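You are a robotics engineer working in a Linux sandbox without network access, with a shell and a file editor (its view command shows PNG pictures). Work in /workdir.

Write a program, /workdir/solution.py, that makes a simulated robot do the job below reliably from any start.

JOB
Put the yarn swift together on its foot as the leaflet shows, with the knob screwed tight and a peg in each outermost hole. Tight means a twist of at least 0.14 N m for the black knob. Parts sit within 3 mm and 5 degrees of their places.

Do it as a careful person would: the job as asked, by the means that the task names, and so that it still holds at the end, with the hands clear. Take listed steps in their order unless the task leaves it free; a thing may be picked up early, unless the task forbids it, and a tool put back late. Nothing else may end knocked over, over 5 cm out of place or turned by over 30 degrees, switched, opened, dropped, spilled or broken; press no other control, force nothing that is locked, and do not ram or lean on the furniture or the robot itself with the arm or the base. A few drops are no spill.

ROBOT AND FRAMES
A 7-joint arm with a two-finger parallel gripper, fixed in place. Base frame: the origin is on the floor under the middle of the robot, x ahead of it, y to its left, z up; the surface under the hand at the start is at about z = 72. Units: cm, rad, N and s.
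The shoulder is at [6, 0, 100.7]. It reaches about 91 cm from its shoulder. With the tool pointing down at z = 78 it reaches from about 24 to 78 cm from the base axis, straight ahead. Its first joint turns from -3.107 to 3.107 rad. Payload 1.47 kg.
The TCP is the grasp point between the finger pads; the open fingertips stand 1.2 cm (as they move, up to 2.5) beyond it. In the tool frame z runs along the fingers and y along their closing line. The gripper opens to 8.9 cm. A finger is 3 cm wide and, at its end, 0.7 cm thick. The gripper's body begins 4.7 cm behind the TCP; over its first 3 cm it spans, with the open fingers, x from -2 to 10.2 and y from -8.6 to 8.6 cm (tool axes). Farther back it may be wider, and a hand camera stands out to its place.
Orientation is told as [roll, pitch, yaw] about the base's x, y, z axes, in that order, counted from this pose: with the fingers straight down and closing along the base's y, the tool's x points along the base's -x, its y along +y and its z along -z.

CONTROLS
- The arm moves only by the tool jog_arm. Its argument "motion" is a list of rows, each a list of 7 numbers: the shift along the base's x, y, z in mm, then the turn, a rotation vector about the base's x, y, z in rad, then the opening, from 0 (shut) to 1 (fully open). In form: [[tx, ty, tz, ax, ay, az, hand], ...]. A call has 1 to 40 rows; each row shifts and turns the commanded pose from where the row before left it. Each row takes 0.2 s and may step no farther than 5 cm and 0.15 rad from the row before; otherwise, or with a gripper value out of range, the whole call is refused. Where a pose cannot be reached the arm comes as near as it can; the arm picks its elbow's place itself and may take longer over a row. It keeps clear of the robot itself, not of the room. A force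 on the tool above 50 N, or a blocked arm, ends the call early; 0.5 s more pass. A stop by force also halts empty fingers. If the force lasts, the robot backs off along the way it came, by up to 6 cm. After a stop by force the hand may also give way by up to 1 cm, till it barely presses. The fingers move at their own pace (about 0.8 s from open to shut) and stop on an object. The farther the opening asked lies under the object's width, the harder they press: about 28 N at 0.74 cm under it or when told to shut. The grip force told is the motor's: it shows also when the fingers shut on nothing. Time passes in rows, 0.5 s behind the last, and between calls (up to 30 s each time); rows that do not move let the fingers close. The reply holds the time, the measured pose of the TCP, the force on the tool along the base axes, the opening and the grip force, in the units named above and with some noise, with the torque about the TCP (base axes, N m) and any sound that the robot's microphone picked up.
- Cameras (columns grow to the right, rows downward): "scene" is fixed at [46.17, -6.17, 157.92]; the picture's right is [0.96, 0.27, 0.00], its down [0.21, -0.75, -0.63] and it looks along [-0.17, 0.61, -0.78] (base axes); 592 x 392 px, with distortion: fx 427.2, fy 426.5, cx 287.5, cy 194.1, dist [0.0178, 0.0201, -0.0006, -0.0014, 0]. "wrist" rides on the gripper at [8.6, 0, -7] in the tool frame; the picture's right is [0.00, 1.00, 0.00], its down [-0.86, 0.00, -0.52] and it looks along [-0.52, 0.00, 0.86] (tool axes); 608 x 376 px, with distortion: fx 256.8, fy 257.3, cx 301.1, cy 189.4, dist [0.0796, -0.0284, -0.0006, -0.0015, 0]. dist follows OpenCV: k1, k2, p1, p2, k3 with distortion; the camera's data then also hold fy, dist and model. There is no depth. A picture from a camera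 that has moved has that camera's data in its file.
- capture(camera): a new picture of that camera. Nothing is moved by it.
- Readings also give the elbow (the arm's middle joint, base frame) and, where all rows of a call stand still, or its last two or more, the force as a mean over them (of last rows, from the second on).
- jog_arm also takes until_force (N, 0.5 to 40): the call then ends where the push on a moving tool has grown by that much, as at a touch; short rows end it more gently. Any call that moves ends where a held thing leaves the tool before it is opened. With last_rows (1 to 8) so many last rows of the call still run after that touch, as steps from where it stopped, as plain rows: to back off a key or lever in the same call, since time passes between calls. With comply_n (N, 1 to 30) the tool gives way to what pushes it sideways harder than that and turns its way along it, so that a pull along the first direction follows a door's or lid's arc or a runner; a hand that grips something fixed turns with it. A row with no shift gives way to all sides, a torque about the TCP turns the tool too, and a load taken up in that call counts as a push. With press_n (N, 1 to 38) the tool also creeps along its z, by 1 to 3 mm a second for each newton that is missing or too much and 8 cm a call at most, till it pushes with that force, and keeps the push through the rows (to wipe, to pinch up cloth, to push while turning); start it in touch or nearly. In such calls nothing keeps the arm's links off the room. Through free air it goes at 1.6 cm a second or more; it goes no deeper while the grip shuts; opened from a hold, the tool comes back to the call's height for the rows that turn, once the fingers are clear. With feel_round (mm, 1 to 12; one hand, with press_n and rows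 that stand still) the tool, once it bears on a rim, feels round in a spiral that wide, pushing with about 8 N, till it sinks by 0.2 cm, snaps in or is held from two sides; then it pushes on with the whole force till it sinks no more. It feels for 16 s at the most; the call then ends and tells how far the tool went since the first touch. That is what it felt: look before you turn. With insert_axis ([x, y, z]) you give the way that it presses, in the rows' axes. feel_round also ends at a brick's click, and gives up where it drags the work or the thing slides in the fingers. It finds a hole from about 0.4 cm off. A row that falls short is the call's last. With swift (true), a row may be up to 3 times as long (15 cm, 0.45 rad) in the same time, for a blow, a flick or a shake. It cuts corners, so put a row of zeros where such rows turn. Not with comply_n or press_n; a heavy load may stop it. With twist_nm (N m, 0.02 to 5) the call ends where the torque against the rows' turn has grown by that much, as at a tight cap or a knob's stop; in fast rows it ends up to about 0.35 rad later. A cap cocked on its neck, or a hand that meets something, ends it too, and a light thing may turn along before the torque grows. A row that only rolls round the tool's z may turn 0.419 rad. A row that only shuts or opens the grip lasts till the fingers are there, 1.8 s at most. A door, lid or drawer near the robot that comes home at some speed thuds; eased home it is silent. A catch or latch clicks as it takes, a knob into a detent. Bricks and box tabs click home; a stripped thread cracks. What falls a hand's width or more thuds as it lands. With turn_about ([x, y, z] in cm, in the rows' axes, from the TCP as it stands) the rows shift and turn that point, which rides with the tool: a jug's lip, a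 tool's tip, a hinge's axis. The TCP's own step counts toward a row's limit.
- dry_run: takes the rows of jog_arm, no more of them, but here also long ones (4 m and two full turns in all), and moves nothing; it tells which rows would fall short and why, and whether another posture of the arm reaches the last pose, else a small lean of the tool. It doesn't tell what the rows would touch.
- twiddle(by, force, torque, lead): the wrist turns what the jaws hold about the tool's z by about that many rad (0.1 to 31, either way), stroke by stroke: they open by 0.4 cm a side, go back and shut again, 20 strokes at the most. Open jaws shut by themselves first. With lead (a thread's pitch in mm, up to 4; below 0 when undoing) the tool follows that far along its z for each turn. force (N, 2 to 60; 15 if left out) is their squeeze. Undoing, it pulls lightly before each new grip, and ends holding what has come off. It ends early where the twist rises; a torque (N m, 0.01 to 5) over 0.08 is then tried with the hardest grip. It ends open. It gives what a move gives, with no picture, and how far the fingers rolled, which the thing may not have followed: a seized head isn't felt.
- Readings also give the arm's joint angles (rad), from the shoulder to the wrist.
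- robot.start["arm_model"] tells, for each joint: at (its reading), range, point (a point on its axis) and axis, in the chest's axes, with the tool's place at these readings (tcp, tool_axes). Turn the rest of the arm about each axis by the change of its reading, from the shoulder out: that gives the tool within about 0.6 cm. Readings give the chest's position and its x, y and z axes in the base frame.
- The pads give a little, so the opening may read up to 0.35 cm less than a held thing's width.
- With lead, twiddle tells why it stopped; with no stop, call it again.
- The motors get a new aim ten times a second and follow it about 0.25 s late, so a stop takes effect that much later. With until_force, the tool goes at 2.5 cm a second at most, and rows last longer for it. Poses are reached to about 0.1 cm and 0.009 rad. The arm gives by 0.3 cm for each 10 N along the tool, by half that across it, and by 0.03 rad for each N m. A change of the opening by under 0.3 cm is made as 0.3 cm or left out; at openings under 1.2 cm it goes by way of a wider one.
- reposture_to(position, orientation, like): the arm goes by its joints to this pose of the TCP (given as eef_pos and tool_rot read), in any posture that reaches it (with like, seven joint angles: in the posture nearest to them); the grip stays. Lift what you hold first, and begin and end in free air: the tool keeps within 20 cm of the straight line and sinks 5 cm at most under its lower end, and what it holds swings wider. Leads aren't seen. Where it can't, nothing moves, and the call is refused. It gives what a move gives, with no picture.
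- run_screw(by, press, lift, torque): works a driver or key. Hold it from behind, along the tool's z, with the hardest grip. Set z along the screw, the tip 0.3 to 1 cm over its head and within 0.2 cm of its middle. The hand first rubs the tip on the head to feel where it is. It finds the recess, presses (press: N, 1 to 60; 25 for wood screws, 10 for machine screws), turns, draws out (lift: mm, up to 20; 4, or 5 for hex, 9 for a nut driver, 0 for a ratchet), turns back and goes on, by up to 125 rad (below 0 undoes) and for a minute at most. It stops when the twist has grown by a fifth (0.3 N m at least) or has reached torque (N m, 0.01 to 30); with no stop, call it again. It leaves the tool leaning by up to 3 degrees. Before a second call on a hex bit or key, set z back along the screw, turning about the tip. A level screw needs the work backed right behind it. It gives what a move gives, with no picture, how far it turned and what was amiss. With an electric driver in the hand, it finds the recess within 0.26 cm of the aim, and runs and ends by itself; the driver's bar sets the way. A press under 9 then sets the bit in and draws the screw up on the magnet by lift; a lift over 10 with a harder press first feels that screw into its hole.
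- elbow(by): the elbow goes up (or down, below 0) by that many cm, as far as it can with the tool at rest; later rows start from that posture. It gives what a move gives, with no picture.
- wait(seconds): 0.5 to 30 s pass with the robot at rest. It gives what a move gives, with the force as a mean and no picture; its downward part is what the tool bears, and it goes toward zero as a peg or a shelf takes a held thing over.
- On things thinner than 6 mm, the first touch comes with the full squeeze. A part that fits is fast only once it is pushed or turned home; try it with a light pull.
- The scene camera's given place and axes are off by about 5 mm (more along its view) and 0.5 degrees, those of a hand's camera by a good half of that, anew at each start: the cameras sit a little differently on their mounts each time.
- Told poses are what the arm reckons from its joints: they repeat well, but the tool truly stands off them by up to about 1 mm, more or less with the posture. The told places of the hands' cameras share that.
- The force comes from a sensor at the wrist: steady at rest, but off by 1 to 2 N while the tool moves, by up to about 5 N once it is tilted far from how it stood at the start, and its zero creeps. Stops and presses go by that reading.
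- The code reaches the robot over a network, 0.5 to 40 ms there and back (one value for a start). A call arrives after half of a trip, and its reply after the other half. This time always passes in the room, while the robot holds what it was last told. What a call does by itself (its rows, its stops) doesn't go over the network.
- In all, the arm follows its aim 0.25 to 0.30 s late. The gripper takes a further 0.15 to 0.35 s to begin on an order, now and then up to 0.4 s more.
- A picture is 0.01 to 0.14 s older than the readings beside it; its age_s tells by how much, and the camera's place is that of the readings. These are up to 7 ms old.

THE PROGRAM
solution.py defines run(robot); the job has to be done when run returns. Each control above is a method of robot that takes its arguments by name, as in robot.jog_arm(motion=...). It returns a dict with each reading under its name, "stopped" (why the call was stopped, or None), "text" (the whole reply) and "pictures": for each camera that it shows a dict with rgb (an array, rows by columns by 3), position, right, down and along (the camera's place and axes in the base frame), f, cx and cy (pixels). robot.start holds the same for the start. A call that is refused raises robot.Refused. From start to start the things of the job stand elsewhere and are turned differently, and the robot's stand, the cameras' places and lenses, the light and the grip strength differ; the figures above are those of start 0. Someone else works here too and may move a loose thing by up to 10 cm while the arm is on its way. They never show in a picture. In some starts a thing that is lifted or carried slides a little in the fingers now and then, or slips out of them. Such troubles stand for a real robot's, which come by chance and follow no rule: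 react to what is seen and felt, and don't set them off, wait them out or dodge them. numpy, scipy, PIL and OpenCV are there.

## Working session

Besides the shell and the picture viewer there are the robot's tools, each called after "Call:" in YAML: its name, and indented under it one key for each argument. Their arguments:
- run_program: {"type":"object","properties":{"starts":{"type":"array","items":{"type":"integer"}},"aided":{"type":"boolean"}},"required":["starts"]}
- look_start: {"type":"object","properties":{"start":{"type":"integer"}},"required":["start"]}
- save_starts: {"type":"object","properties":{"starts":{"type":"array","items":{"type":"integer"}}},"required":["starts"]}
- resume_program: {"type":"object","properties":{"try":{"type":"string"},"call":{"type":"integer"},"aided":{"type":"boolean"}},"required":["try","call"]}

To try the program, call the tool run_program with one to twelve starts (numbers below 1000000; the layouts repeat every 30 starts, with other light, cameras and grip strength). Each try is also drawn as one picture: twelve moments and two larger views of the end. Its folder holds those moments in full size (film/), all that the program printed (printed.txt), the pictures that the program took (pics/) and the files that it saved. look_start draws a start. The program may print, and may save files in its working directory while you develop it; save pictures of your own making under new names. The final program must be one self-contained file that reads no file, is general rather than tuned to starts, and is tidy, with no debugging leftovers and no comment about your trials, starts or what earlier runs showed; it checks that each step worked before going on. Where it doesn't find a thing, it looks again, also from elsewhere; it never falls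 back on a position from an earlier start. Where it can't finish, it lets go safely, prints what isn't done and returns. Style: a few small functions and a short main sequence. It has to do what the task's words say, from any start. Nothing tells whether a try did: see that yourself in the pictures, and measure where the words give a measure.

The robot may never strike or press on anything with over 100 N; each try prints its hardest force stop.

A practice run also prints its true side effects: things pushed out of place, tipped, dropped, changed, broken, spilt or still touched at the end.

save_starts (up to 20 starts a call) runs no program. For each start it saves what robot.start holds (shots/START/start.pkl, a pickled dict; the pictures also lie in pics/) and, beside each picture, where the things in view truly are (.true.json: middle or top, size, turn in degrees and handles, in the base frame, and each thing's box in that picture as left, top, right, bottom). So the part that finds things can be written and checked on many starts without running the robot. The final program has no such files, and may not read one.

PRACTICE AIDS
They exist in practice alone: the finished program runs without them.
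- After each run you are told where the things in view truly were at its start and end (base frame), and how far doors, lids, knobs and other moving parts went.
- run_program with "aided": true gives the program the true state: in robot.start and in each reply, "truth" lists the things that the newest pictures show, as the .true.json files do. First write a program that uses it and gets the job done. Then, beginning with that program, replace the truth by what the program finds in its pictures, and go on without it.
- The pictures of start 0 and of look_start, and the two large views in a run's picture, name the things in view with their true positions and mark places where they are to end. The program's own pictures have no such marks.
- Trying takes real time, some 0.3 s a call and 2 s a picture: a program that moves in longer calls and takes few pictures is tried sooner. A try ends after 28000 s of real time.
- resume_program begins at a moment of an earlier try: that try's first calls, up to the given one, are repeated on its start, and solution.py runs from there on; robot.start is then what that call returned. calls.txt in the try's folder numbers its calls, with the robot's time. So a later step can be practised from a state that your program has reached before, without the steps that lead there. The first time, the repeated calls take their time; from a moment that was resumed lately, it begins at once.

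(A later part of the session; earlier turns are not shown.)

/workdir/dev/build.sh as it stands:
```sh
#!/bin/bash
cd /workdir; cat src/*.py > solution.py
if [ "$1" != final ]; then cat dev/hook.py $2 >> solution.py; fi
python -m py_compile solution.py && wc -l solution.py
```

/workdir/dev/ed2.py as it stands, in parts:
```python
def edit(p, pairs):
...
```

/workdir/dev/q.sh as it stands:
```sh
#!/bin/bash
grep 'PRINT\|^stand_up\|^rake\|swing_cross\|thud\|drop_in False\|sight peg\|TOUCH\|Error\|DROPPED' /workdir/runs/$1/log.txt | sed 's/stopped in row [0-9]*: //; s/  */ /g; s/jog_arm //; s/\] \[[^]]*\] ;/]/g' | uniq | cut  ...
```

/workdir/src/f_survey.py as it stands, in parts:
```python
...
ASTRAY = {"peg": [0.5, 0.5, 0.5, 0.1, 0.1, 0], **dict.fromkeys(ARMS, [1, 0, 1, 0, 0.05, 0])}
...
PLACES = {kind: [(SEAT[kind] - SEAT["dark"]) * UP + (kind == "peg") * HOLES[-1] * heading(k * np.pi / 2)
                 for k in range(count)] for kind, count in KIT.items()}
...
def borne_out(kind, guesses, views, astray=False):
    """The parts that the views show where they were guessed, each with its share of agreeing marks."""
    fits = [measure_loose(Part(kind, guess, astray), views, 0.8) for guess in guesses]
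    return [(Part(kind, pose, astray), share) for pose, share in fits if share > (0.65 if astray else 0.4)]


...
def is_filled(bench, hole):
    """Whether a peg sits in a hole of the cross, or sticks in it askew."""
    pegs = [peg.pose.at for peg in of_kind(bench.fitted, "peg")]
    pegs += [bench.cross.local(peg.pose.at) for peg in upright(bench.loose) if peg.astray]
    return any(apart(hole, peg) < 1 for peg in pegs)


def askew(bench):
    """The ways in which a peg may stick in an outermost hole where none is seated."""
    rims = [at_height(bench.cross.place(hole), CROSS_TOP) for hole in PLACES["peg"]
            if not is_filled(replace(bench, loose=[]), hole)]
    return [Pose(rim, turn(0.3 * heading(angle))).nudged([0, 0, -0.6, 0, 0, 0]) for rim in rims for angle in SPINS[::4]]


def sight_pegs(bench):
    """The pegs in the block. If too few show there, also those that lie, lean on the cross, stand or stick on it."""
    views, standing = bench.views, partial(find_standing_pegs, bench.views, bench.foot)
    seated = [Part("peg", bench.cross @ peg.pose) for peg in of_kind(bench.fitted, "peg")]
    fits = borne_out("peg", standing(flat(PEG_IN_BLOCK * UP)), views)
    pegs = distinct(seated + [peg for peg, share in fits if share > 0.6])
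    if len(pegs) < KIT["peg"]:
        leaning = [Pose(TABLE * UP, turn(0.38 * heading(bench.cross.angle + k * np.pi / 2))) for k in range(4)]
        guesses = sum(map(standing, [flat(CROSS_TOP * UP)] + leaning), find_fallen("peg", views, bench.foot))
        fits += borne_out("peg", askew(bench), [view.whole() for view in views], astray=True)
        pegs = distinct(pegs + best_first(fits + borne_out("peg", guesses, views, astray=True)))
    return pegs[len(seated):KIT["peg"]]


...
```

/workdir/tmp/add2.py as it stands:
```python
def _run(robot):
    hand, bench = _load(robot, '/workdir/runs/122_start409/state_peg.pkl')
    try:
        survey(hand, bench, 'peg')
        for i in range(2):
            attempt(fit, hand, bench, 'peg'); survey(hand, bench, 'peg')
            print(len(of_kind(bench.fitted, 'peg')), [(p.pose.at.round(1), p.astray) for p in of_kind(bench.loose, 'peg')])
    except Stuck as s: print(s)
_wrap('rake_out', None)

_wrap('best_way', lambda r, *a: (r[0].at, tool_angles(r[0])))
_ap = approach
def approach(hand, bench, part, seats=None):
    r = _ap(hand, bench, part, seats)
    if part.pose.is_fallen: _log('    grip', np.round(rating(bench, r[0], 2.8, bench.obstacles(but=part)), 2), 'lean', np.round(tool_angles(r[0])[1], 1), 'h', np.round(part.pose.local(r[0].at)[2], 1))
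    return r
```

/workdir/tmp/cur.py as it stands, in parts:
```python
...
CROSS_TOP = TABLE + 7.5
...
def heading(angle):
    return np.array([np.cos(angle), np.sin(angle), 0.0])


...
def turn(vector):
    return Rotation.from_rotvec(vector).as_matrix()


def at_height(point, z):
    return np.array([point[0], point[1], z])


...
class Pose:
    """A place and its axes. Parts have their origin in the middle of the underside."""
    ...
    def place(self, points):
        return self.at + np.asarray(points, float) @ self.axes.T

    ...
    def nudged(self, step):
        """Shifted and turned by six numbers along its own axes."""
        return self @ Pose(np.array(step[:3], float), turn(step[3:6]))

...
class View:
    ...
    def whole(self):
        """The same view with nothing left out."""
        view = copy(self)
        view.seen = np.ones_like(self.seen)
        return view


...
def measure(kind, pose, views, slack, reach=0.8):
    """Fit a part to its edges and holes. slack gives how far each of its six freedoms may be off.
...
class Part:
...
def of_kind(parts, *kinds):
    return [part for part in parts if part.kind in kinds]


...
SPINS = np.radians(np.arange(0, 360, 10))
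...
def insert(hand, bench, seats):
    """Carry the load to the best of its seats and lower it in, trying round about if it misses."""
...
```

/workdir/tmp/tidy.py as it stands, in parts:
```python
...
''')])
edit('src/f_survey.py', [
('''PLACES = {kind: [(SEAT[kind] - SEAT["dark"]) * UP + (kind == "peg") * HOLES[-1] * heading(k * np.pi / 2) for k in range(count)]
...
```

View /workdir/tmp/ask.png

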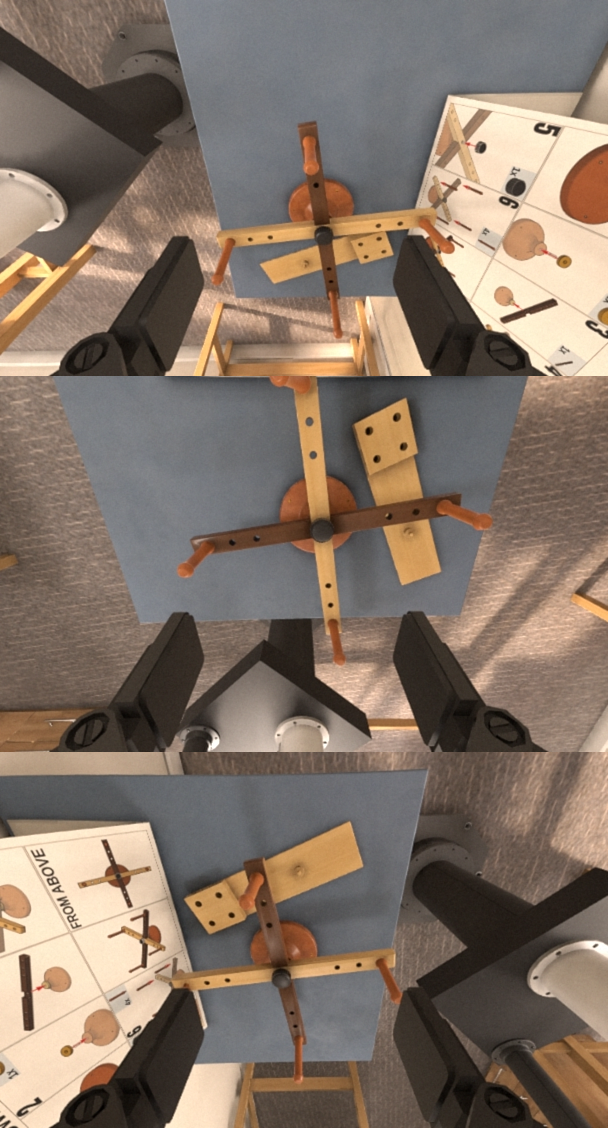

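```bash
cd /workdir && python3 - <<'EOF'
import sys; sys.path.insert(0,'dev')
from ed2 import edit
edit('src/f_survey.py', [
(('def askew(', 'def sight_pegs('), '''def sight_askew(bench):
    """As borne_out, for pegs that stick askew in the outermost holes where none is seated."""
    views, bare = [view.whole() for view in bench.views], replace(bench, loose=[])
    rims = [at_height(bench.cross.place(hole), CROSS_TOP) for hole in PLACES["peg"] if not is_filled(bare, hole)]
    guesses = [Pose(rim, turn(0.3 * heading(a))).nudged([0, 0, -0.6, 0, 0, 0]) for rim in rims for a in SPINS[::4]]
    fits = [measure("peg", guess, views, ASTRAY["peg"]) for guess in guesses]
    return [(Part("peg", pose, astray=True), share) for pose, share in fits if share > 0.5]


'''),
('''        fits += borne_out("peg", askew(bench), [view.whole() for view in views], astray=True)
''', '''        fits += sight_askew(bench) if of_kind(bench.fitted, "knob") else []
'''),
])
EOF
awk 'length>120{print FILENAME": "FNR}' src/*.py; dev/build.sh dev tmp/add2.py
```

```text
1701 solution.py
```

Call:
resume_program:
  try: "122_start409"
  call: 279
  aided: true

```text
start 409: the program ran to its end; ended at 915 s after 64 calls; force stops 0; side effects: none; picture: runs/125_start409/film.png
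truly, at the start (base frame, cm): brass washer middle [53.3, 20.7, 73.4], turned -23.0 degrees; dark swift arm middle [35.3, 39.4, 72.9], turned -18.0 degrees; pale swift arm middle [28.8, 56.4, 72.9], turned -39.0 degrees; swift peg middle [61.5, 35.6, 77.5], turned -23.0 degrees; swift peg middle [58.0, 37.0, 77.5], turned -23.0 degrees; swift peg middle [60.1, 32.1, 77.5], turned -23.0 degrees; swift peg middle [56.5, 33.5, 77.5], turned -23.0 degrees; black knob middle [53.5, 6.9, 73.0], turned -93.0 degrees
truly, at the end (base frame, cm): dark swift arm middle [44.9, 33.5, 78.6], turned -127.0 degrees; pale swift arm middle [44.9, 33.5, 78.6], turned -38.0 degrees; swift peg middle [61.6, 35.6, 77.5], turned -23.0 degrees; swift peg middle [58.1, 37.0, 77.5], turned -23.0 degrees; swift peg middle [54.9, 46.3, 83.0], turned -177.0 degrees; swift peg middle [34.9, 20.8, 83.0], turned -110.0 degrees; black knob middle [44.9, 33.6, 80.6], turned -57.0 degrees; peg board middle [55.0, 24.9, 73.0], turned -23.0 degrees; leaflet middle [65.3, 52.3, 85.3], turned -46.0 degrees; light switch rocker middle [81.7, 50.6, 119.3], turned to 7.0 degrees (shut -7.0, open 7.0)
truly, parts that move: light switch rocker turns from -7 (shut) to 7 (open) degrees: 7 at the start, 7 to 7 on the way, 7 at the end
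1 [(array([61.6, 35.5, 72.5]), False), (array([58.1, 37. , 72.5]), False), (array([56.7, 33.5, 72.5]), False)]
2 [(array([61.6, 35.5, 72.5]), False), (array([58.1, 37. , 72.5]), False)]
```

```bash
cd /workdir && dev/build.sh final; dev/q.sh 125_start409 40; grep -n "pegs \[" runs/125_start409/log.txt | cut -c1-150 | tail -4; tail -1 runs/125_start409/log.txt
```

```text
1601 solution.py
 sight peg [61.56 35.52 72.5 ] [58.04 37.01 72.5 ] [55.09 46.22 79.03] ASTRAY t16 [ 0.04 -0.04 0.13] ;
stand_up peg
 sight peg [61.59 35.52 72.5 ] [58.08 36.99 72.5 ] [56.71 33.51 72.5 ]
PRINT 1 [(array([61.6, 35.5, 72.5]), False), (array([58.1, 37. , 72.5]), False), (array([56.7, 33.5, 72.5]), F
 sight peg [61.63 35.52 72.5 ] [58.13 36.98 72.5 ]
PRINT 2 [(array([61.6, 35.5, 72.5]), False), (array([58.1, 37. , 72.5]), False)]
65:      peg at [-0.01 -0.02  1.92] face -90 arms [[77.7, 79.5], [77.7, 79.5]] pegs [(84.9, 0), (83.0, 0)]
69:      peg at [-0.03 -0.01  1.03] face -90 arms [[77.7, 79.5], [77.7, 79.5]] pegs [(84.0, 0), (83.0, 0)]
73:      peg at [ 0.01 -0.    0.63] face -90 arms [[77.7, 79.5], [77.7, 79.5]] pegs [(83.6, 0), (83.0, 0)]
77:      peg at [ 0.01 -0.    0.06] face -90 arms [[77.7, 79.5], [77.7, 79.5]] pegs [(83.0, 0), (83.0, 0)]
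real 108 cpu 19 calls 64 pics 21
```

```bash
cd /workdir && cp -r src tmp/src_126 && dev/build.sh final && md5sum solution.py && (python3 -m pyflakes solution.py 2>&1 | head); grep -n -i -E "truth|open\(|pickle|debug|start [0-9]|trial[s ]" solution.py; awk 'length>120' solution.py | wc -l
```

```text
1601 solution.py
a2812dcd71d16e03065227c30993befd  solution.py
python3.13: No module named pyflakes
1404:    trial = replace(bench, cross=flat(bench.cross.at, angle), fitted=both + of_kind(bench.fitted, "knob", "peg"),
0
```

Call:
run_program:
  starts: [25,26,27,28,29,457,461,483,500,524]

```text
start 25: the program ran to its end; ended at 1054 s after 421 calls; force stops 0; side effects: none; picture: runs/126_start25/film.png
truly, at the start (base frame, cm): brass washer middle [55.6, 26.2, 73.4], turned -39.0 degrees; dark swift arm middle [37.7, 65.0, 72.9], turned -45.0 degrees; pale swift arm middle [31.5, 65.5, 72.9], turned -44.0 degrees; swift peg middle [67.7, 38.1, 77.5], turned -39.0 degrees; swift peg middle [64.8, 40.5, 77.5], turned -39.0 degrees; swift peg middle [65.3, 35.1, 77.5], turned -39.0 degrees; swift peg middle [62.4, 37.5, 77.5], turned -39.0 degrees; black knob middle [53.7, 16.9, 73.0], turned 24.0 degrees
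truly, at the end (base frame, cm): dark swift arm middle [48.4, 44.2, 78.6], turned 23.0 degrees; pale swift arm middle [48.5, 44.2, 78.6], turned -67.0 degrees; swift peg middle [63.3, 50.6, 83.0], turned 13.0 degrees; swift peg middle [33.6, 37.8, 83.0], turned 105.0 degrees; swift peg middle [42.1, 59.1, 83.0], turned -116.0 degrees; swift peg middle [54.8, 29.2, 83.0], turned -57.0 degrees; black knob middle [48.4, 44.2, 80.6], turned 51.0 degrees; peg board middle [58.4, 29.7, 73.0], turned -39.0 degrees; leaflet middle [69.8, 58.0, 85.3], turned -48.0 degrees
the fingers met something at the dark; looking again
the fingers met something at the dark; looking again
the fingers met something at the dark; looking again
the fingers met something at the dark; looking again
the fingers met something at the dark; looking again
the fingers met something at the dark; looking again
the peg has slid in the fingers; looking again
the peg has slid in the fingers; looking again
The swift is put together.

start 26: the program ran to its end; ended at 912 s after 339 calls; force stops 0; side effects: none; picture: runs/126_start26/film.png
truly, at the start (base frame, cm): brass washer middle [47.1, 15.8, 73.4], turned -45.0 degrees; dark swift arm middle [20.6, 47.8, 72.9], turned -45.0 degrees; pale swift arm middle [22.6, 60.7, 72.9], turned -48.0 degrees; swift peg middle [60.4, 26.5, 77.5], turned -45.0 degrees; swift peg middle [57.7, 29.2, 77.5], turned -45.0 degrees; swift peg middle [57.7, 23.8, 77.5], turned -45.0 degrees; swift peg middle [55.0, 26.5, 77.5], turned -45.0 degrees; black knob middle [45.4, 36.3, 73.0], turned -99.0 degrees; peg board middle [50.3, 19.0, 73.0], turned -45.0 degrees; leaflet middle [57.8, 49.0, 85.3], turned -49.0 degrees
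truly, at the end (base frame, cm): dark swift arm middle [37.9, 33.6, 78.6], turned 23.0 degrees; pale swift arm middle [37.9, 33.6, 78.6], turned -67.0 degrees; swift peg middle [23.0, 27.2, 83.0], turned 99.0 degrees; swift peg middle [52.8, 40.0, 83.0], turned 38.0 degrees; swift peg middle [31.6, 48.5, 83.0], turned -112.0 degrees; swift peg middle [44.1, 18.7, 83.0], turned -52.0 degrees; black knob middle [37.8, 33.6, 80.6], turned -16.0 degrees; peg board middle [50.3, 19.0, 73.0], turned -45.0 degrees; leaflet middle [57.8, 49.0, 85.3], turned -49.0 degrees; light switch rocker middle [74.6, 50.6, 119.3], turned to 7.0 degrees (shut -7.0, open 7.0)
truly, parts that move: light switch rocker turns from -7 (shut) to 7 (open) degrees: 7 at the start, 7 to 7 on the way, 7 at the end
the peg has slid in the fingers; looking again
The swift is put together.

start 27: the program ran to its end; ended at 752 s after 293 calls; force stops 0; side effects: none; picture: runs/126_start27/film.png
truly, at the start (base frame, cm): brass washer middle [41.0, 26.2, 73.4], turned -30.0 degrees; dark swift arm middle [22.4, 53.7, 72.9], turned -46.0 degrees; pale swift arm middle [15.9, 55.9, 72.9], turned -40.0 degrees; swift peg middle [51.2, 39.8, 77.5], turned -30.0 degrees; swift peg middle [47.9, 41.7, 77.5], turned -30.0 degrees; swift peg middle [49.3, 36.5, 77.5], turned -30.0 degrees; swift peg middle [46.0, 38.4, 77.5], turned -30.0 degrees; black knob middle [26.6, 36.4, 73.0], turned 32.0 degrees; peg board middle [43.3, 30.1, 73.0], turned -30.0 degrees; leaflet middle [57.3, 53.4, 85.3], turned -44.0 degrees
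truly, at the end (base frame, cm): dark swift arm middle [34.3, 37.1, 78.6], turned 52.0 degrees; pale swift arm middle [34.3, 37.1, 78.6], turned -38.0 degrees; swift peg middle [24.4, 24.3, 83.0], turned 122.0 degrees; swift peg middle [44.2, 50.0, 83.0], turned 72.0 degrees; swift peg middle [47.1, 27.2, 83.0], turned -18.0 degrees; swift peg middle [21.4, 47.0, 83.0], turned 12.0 degrees; black knob middle [34.3, 37.1, 80.6], turned 16.0 degrees; peg board middle [43.3, 30.0, 73.0], turned -31.0 degrees; leaflet middle [57.3, 53.4, 85.3], turned -44.0 degrees
The swift is put together.

start 28: the program ran to its end; ended at 724 s after 279 calls; force stops 0; side effects: none; picture: runs/126_start28/film.png
truly, at the start (base frame, cm): brass washer middle [59.2, 20.7, 73.4], turned -46.0 degrees; dark swift arm middle [39.2, 45.0, 72.9], turned 111.0 degrees; pale swift arm middle [33.2, 60.6, 72.9], turned -53.0 degrees; swift peg middle [72.7, 31.1, 77.5], turned -46.0 degrees; swift peg middle [70.0, 33.8, 77.5], turned -46.0 degrees; swift peg middle [69.9, 28.4, 77.5], turned -46.0 degrees; swift peg middle [67.3, 31.2, 77.5], turned -46.0 degrees; black knob middle [48.8, 11.3, 73.0], turned -31.0 degrees; peg board middle [62.4, 23.8, 73.0], turned -46.0 degrees
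truly, at the end (base frame, cm): dark swift arm middle [48.5, 37.1, 78.6], turned -150.0 degrees; pale swift arm middle [48.5, 37.1, 78.6], turned -60.0 degrees; swift peg middle [56.7, 23.1, 83.0], turned -35.0 degrees; swift peg middle [40.3, 51.1, 83.0], turned 15.0 degrees; swift peg middle [62.5, 45.3, 83.0], turned -16.0 degrees; swift peg middle [34.5, 28.9, 83.0], turned 44.0 degrees; black knob middle [48.4, 37.1, 80.6], turned -1.0 degrees; peg board middle [62.4, 23.8, 73.0], turned -46.0 degrees; leaflet middle [71.5, 53.1, 85.3], turned -45.0 degrees
The swift is put together.

start 29: the program ran to its end; ended at 353 s after 137 calls; force stops 0; side effects: none; picture: runs/126_start29/film.png
truly, at the start (base frame, cm): brass washer middle [37.7, 22.0, 73.4], turned -51.0 degrees; dark swift arm middle [23.2, 44.2, 72.9], turned 176.0 degrees; pale swift arm middle [18.1, 64.2, 72.9], turned -43.0 degrees; swift peg middle [52.0, 31.2, 77.5], turned -51.0 degrees; swift peg middle [49.6, 34.1, 77.5], turned -51.0 degrees; swift peg middle [49.0, 28.8, 77.5], turned -51.0 degrees; swift peg middle [46.6, 31.8, 77.5], turned -51.0 degrees; black knob middle [43.3, 26.0, 73.4], turned -135.0 degrees; peg board middle [41.1, 24.9, 73.0], turned -51.0 degrees
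truly, at the end (base frame, cm): brass washer middle [30.7, 40.7, 77.5], turned -31.0 degrees; dark swift arm middle [23.2, 44.2, 72.9], turned 176.0 degrees; pale swift arm middle [18.1, 64.2, 72.9], turned -43.0 degrees; swift peg middle [52.0, 31.2, 77.5], turned -51.0 degrees; swift peg middle [49.6, 34.1, 77.5], turned -51.0 degrees; swift peg middle [49.0, 28.8, 77.5], turned -51.0 degrees; swift peg middle [46.6, 31.8, 77.5], turned -51.0 degrees; black knob middle [43.3, 26.0, 73.4], turned -135.0 degrees; peg board middle [41.1, 24.9, 73.0], turned -51.0 degrees; leaflet middle [49.3, 58.2, 85.3], turned -47.0 degrees; light switch rocker middle [67.6, 57.7, 119.3], turned to 7.0 degrees (shut -7.0, open 7.0)
truly, parts that move: light switch rocker turns from -7 (shut) to 7 (open) degrees: 7 at the start, 7 to 7 on the way, 7 at the end
no room to take the dark; looking again
no room to take the dark; looking again
no room to take the dark; looking again
no room to take the dark; looking again
no room to take the dark; looking again
no room to take the dark; looking again
no room to take the dark; looking again
no room to take the dark; looking again
no room to take the dark; looking again
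no room to take the dark; looking again
no room to take the dark; looking again
Not done: dark, pale, knob, peg (the dark does not go into its place)

start 457: the program ran to its end; ended at 936 s after 333 calls; force stops 0; side effects: none; picture: runs/126_start457/film.png
truly, at the start (base frame, cm): brass washer middle [39.5, 20.6, 73.4], turned -54.0 degrees; dark swift arm middle [23.5, 54.1, 72.9], turned -47.0 degrees; pale swift arm middle [16.8, 62.4, 72.9], turned -47.0 degrees; swift peg middle [54.3, 29.0, 77.5], turned -54.0 degrees; swift peg middle [52.1, 32.1, 77.5], turned -54.0 degrees; swift peg middle [51.2, 26.7, 77.5], turned -54.0 degrees; swift peg middle [49.0, 29.8, 77.5], turned -54.0 degrees; black knob middle [21.3, 35.2, 73.0], turned 165.0 degrees; peg board middle [43.1, 23.3, 73.0], turned -54.0 degrees; leaflet middle [57.3, 52.9, 85.3], turned -46.0 degrees
truly, at the end (base frame, cm): dark swift arm middle [34.3, 37.1, 78.6], turned -53.0 degrees; pale swift arm middle [34.3, 37.1, 78.6], turned 37.0 degrees; swift peg middle [47.2, 46.9, 83.0], turned 83.0 degrees; swift peg middle [21.3, 27.3, 83.0], turned 43.0 degrees; swift peg middle [24.5, 50.0, 83.0], turned 24.0 degrees; swift peg middle [44.1, 24.2, 83.0], turned -47.0 degrees; black knob middle [34.3, 37.1, 80.6], turned 112.0 degrees; peg board middle [43.1, 23.3, 73.0], turned -54.0 degrees; leaflet middle [57.3, 52.9, 85.3], turned -46.0 degrees
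a part slipped out of the fingers; looking again
the peg has slid in the fingers; looking again
The swift is put together.

start 461: the program ran to its end; ended at 685 s after 264 calls; force stops 0; side effects: none; picture: runs/126_start461/film.png
truly, at the start (base frame, cm): brass washer middle [39.2, 28.6, 73.4], turned -46.0 degrees; dark swift arm middle [21.6, 65.2, 72.9], turned -46.0 degrees; pale swift arm middle [18.8, 71.3, 72.9], turned -47.0 degrees; swift peg middle [52.8, 38.9, 77.5], turned -46.0 degrees; swift peg middle [50.1, 41.6, 77.5], turned -46.0 degrees; swift peg middle [50.0, 36.3, 77.5], turned -46.0 degrees; swift peg middle [47.4, 39.0, 77.5], turned -46.0 degrees; black knob middle [27.8, 58.4, 73.0], turned -156.0 degrees
truly, at the end (base frame, cm): dark swift arm middle [34.3, 44.2, 78.6], turned 45.0 degrees; pale swift arm middle [34.4, 44.2, 78.6], turned -45.0 degrees; swift peg middle [22.9, 55.7, 83.0], turned 29.0 degrees; swift peg middle [45.8, 32.7, 83.0], turned -41.0 degrees; swift peg middle [45.8, 55.7, 83.0], turned -21.0 degrees; swift peg middle [22.9, 32.8, 83.0], turned 49.0 degrees; black knob middle [34.3, 44.2, 80.6], turned -151.0 degrees; peg board middle [42.5, 31.7, 73.0], turned -46.0 degrees; leaflet middle [57.1, 59.2, 85.3], turned -45.0 degrees; light switch rocker middle [71.1, 61.2, 119.3], turned to 7.0 degrees (shut -7.0, open 7.0)
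truly, parts that move: light switch rocker turns from -7 (shut) to 7 (open) degrees: 7 at the start, 7 to 7 on the way, 7 at the end
The swift is put together.

start 483: the program ran to its end; ended at 915 s after 368 calls; force stops 0; side effects: none; picture: runs/126_start483/film.png
truly, at the start (base frame, cm): brass washer middle [56.1, 21.0, 73.4], turned -35.0 degrees; dark swift arm middle [41.2, 59.3, 72.9], turned -46.0 degrees; pale swift arm middle [30.3, 60.2, 72.9], turned -45.0 degrees; swift peg middle [67.5, 33.6, 77.5], turned -35.0 degrees; swift peg middle [64.4, 35.9, 77.5], turned -35.0 degrees; swift peg middle [65.3, 30.6, 77.5], turned -35.0 degrees; swift peg middle [62.2, 32.8, 77.5], turned -35.0 degrees; black knob middle [33.6, 36.2, 73.0], turned -106.0 degrees; peg board middle [58.7, 24.7, 73.0], turned -35.0 degrees
truly, at the end (base frame, cm): dark swift arm middle [48.4, 37.1, 78.6], turned 30.0 degrees; pale swift arm middle [48.4, 37.1, 78.6], turned -60.0 degrees; swift peg middle [62.5, 45.2, 83.0], turned 15.0 degrees; swift peg middle [34.4, 29.1, 83.0], turned 108.0 degrees; swift peg middle [40.3, 51.2, 83.0], turned -15.0 degrees; swift peg middle [56.6, 23.1, 83.0], turned -47.0 degrees; black knob middle [48.4, 37.1, 80.6], turned -166.0 degrees; peg board middle [58.7, 24.6, 73.0], turned -35.0 degrees; leaflet middle [72.1, 52.7, 85.3], turned -45.0 degrees
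the peg has slid in the fingers; looking again
the peg has slid in the fingers; looking again
the peg has slid in the fingers; looking again
The swift is put together.

start 500: the program ran to its end; ended at 810 s after 312 calls; force stops 0; side effects: none; picture: runs/126_start500/film.png
truly, at the start (base frame, cm): brass washer middle [53.7, 25.8, 73.4], turned -47.0 degrees; dark swift arm middle [34.0, 60.0, 72.9], turned -46.0 degrees; pale swift arm middle [26.0, 60.2, 72.9], turned 132.0 degrees; swift peg middle [67.4, 35.9, 77.5], turned -47.0 degrees; swift peg middle [64.8, 38.7, 77.5], turned -47.0 degrees; swift peg middle [64.6, 33.3, 77.5], turned -47.0 degrees; swift peg middle [62.0, 36.1, 77.5], turned -47.0 degrees; black knob middle [59.0, 32.8, 73.4], turned -168.0 degrees
truly, at the end (base frame, cm): dark swift arm middle [44.9, 40.7, 78.6], turned 30.0 degrees; pale swift arm middle [45.0, 40.7, 78.6], turned 120.0 degrees; swift peg middle [59.0, 48.7, 83.0], turned 13.0 degrees; swift peg middle [30.9, 32.7, 83.0], turned 103.0 degrees; swift peg middle [53.0, 26.6, 83.0], turned -48.0 degrees; swift peg middle [36.8, 54.7, 83.0], turned -17.0 degrees; black knob middle [44.9, 40.7, 80.6], turned -96.0 degrees; peg board middle [57.1, 28.9, 73.0], turned -47.0 degrees; leaflet middle [67.2, 55.3, 85.3], turned -43.0 degrees
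The swift is put together.

start 524: the program ran to its end; ended at 717 s after 268 calls; force stops 0; side effects: none; picture: runs/126_start524/film.png
truly, at the start (base frame, cm): brass washer middle [58.3, 22.7, 73.4], turned -49.0 degrees; dark swift arm middle [36.1, 54.1, 72.9], turned -48.0 degrees; pale swift arm middle [33.0, 63.0, 72.9], turned -38.0 degrees; swift peg middle [72.4, 32.2, 77.5], turned -49.0 degrees; swift peg middle [69.9, 35.1, 77.5], turned -49.0 degrees; swift peg middle [69.5, 29.8, 77.5], turned -49.0 degrees; swift peg middle [67.0, 32.7, 77.5], turned -49.0 degrees; black knob middle [48.4, 27.3, 73.0], turned -102.0 degrees
truly, at the end (base frame, cm): dark swift arm middle [48.4, 37.1, 78.6], turned 30.0 degrees; pale swift arm middle [48.4, 37.1, 78.6], turned -60.0 degrees; swift peg middle [62.4, 45.3, 83.0], turned 1.0 degrees; swift peg middle [34.5, 28.9, 83.0], turned 101.0 degrees; swift peg middle [40.3, 51.1, 83.0], turned -9.0 degrees; swift peg middle [56.6, 23.1, 83.0], turned -50.0 degrees; black knob middle [48.4, 37.1, 80.6], turned -123.0 degrees; peg board middle [61.7, 25.6, 73.0], turned -49.0 degrees; leaflet middle [71.9, 52.2, 85.3], turned -45.0 degrees
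The swift is put together.
```

```bash
cd /workdir; md5sum solution.py; ls runs/126_start29/pics | head -60 | tr '\n' ' '; sed -n '40,75p' runs/126_start25/calls.txt | tr '\n' ';'; grep -n -B3 -A3 "met something at the dark" runs/122_start139/log.txt | cut -c1-200
```

```text
a2812dcd71d16e03065227c30993befd  solution.py
000_scene.json 000_scene.png 000_wrist.json 000_wrist.png 004_wrist.json 004_wrist.png 006_wrist.json 006_wrist.png 009_wrist.json 009_wrist.png 012_wrist.json 012_wrist.png 014_wrist.json 014_wrist.png 017_wrist.json 017_wrist.png 020_wrist.json 020_wrist.png 023_wrist.json 023_wrist.png 025_wrist.json 025_wrist.png 028_wrist.json 028_wrist.png 030_wrist.json 030_wrist.png 033_wrist.json 033_wrist.png 039_wrist.json 039_wrist.png 058_wrist.json 058_wrist.png 060_wrist.json 060_wrist.png 063_wrist.json 063_wrist.png 069_wrist.json 069_wrist.png 071_wrist.json 071_wrist.png 074_wrist.json 074_wrist.png 080_wrist.json 080_wrist.png 082_wrist.json 082_wrist.png 084_wrist.json 084_wrist.png 089_wrist.json 089_wrist.png 092_wrist.json 092_wrist.png 094_wrist.json 094_wrist.png 099_wrist.json 099_wrist.png 102_wrist.json 102_wrist.png 104_wrist.json 104_wrist.png 40 89.5 s jog_arm;41 91.2 s jog_arm;42 92.7 s jog_arm;43 94.7 s jog_arm;44 97.0 s jog_arm;45 100.4 s jog_arm;46 100.4 s capture;47 104.1 s jog_arm;48 104.2 s capture;49 107.9 s jog_arm;50 108.0 s capture;51 121.8 s jog_arm;52 121.8 s capture;53 124.4 s jog_arm;54 124.4 s capture;55 127.6 s jog_arm;56 127.6 s capture;57 131.4 s jog_arm;58 133.4 s jog_arm;59 135.9 s jog_arm;60 139.5 s jog_arm;61 139.5 s capture;62 143.3 s jog_arm;63 143.3 s capture;64 147.1 s jog_arm;65 147.1 s capture;66 157.9 s jog_arm;67 158.0 s capture;68 160.6 s jog_arm;69 160.6 s capture;70 163.8 s jog_arm;71 163.8 s capture;72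 167.6 s jog_arm;73 169.5 s jog_arm;74 172.1 s jog_arm;75 175.6 s jog_arm;53-  [51] pic 18 [34.67, 37.45, 79.23] [0.004, -0.004, -1.883]
54-    measure dark [35.24 39.35 72.  ] ang -107.9 tilt 0.0 moved [0.   0.01 0.  ] share 0.87 views 1 | err [-0.06 -0.05  0.  ] truetilt 0
55-  [52] jog_arm t=123.6 [34.66, 37.5, 76.19] F [0.1, 0.0, 0.1] w 4.26 stopped in row 12: TOUCH   
56:PRINT the fingers met something at the dark; looking again
57-survey dark
58-  [56] pic 19 [28.11, 45.29, 106.04] [0.002, -0.001, -0.813]
59-  [58] pic 20 [44.16, 37.18, 106.05] [-0.007, 0.125, -2.372]
```

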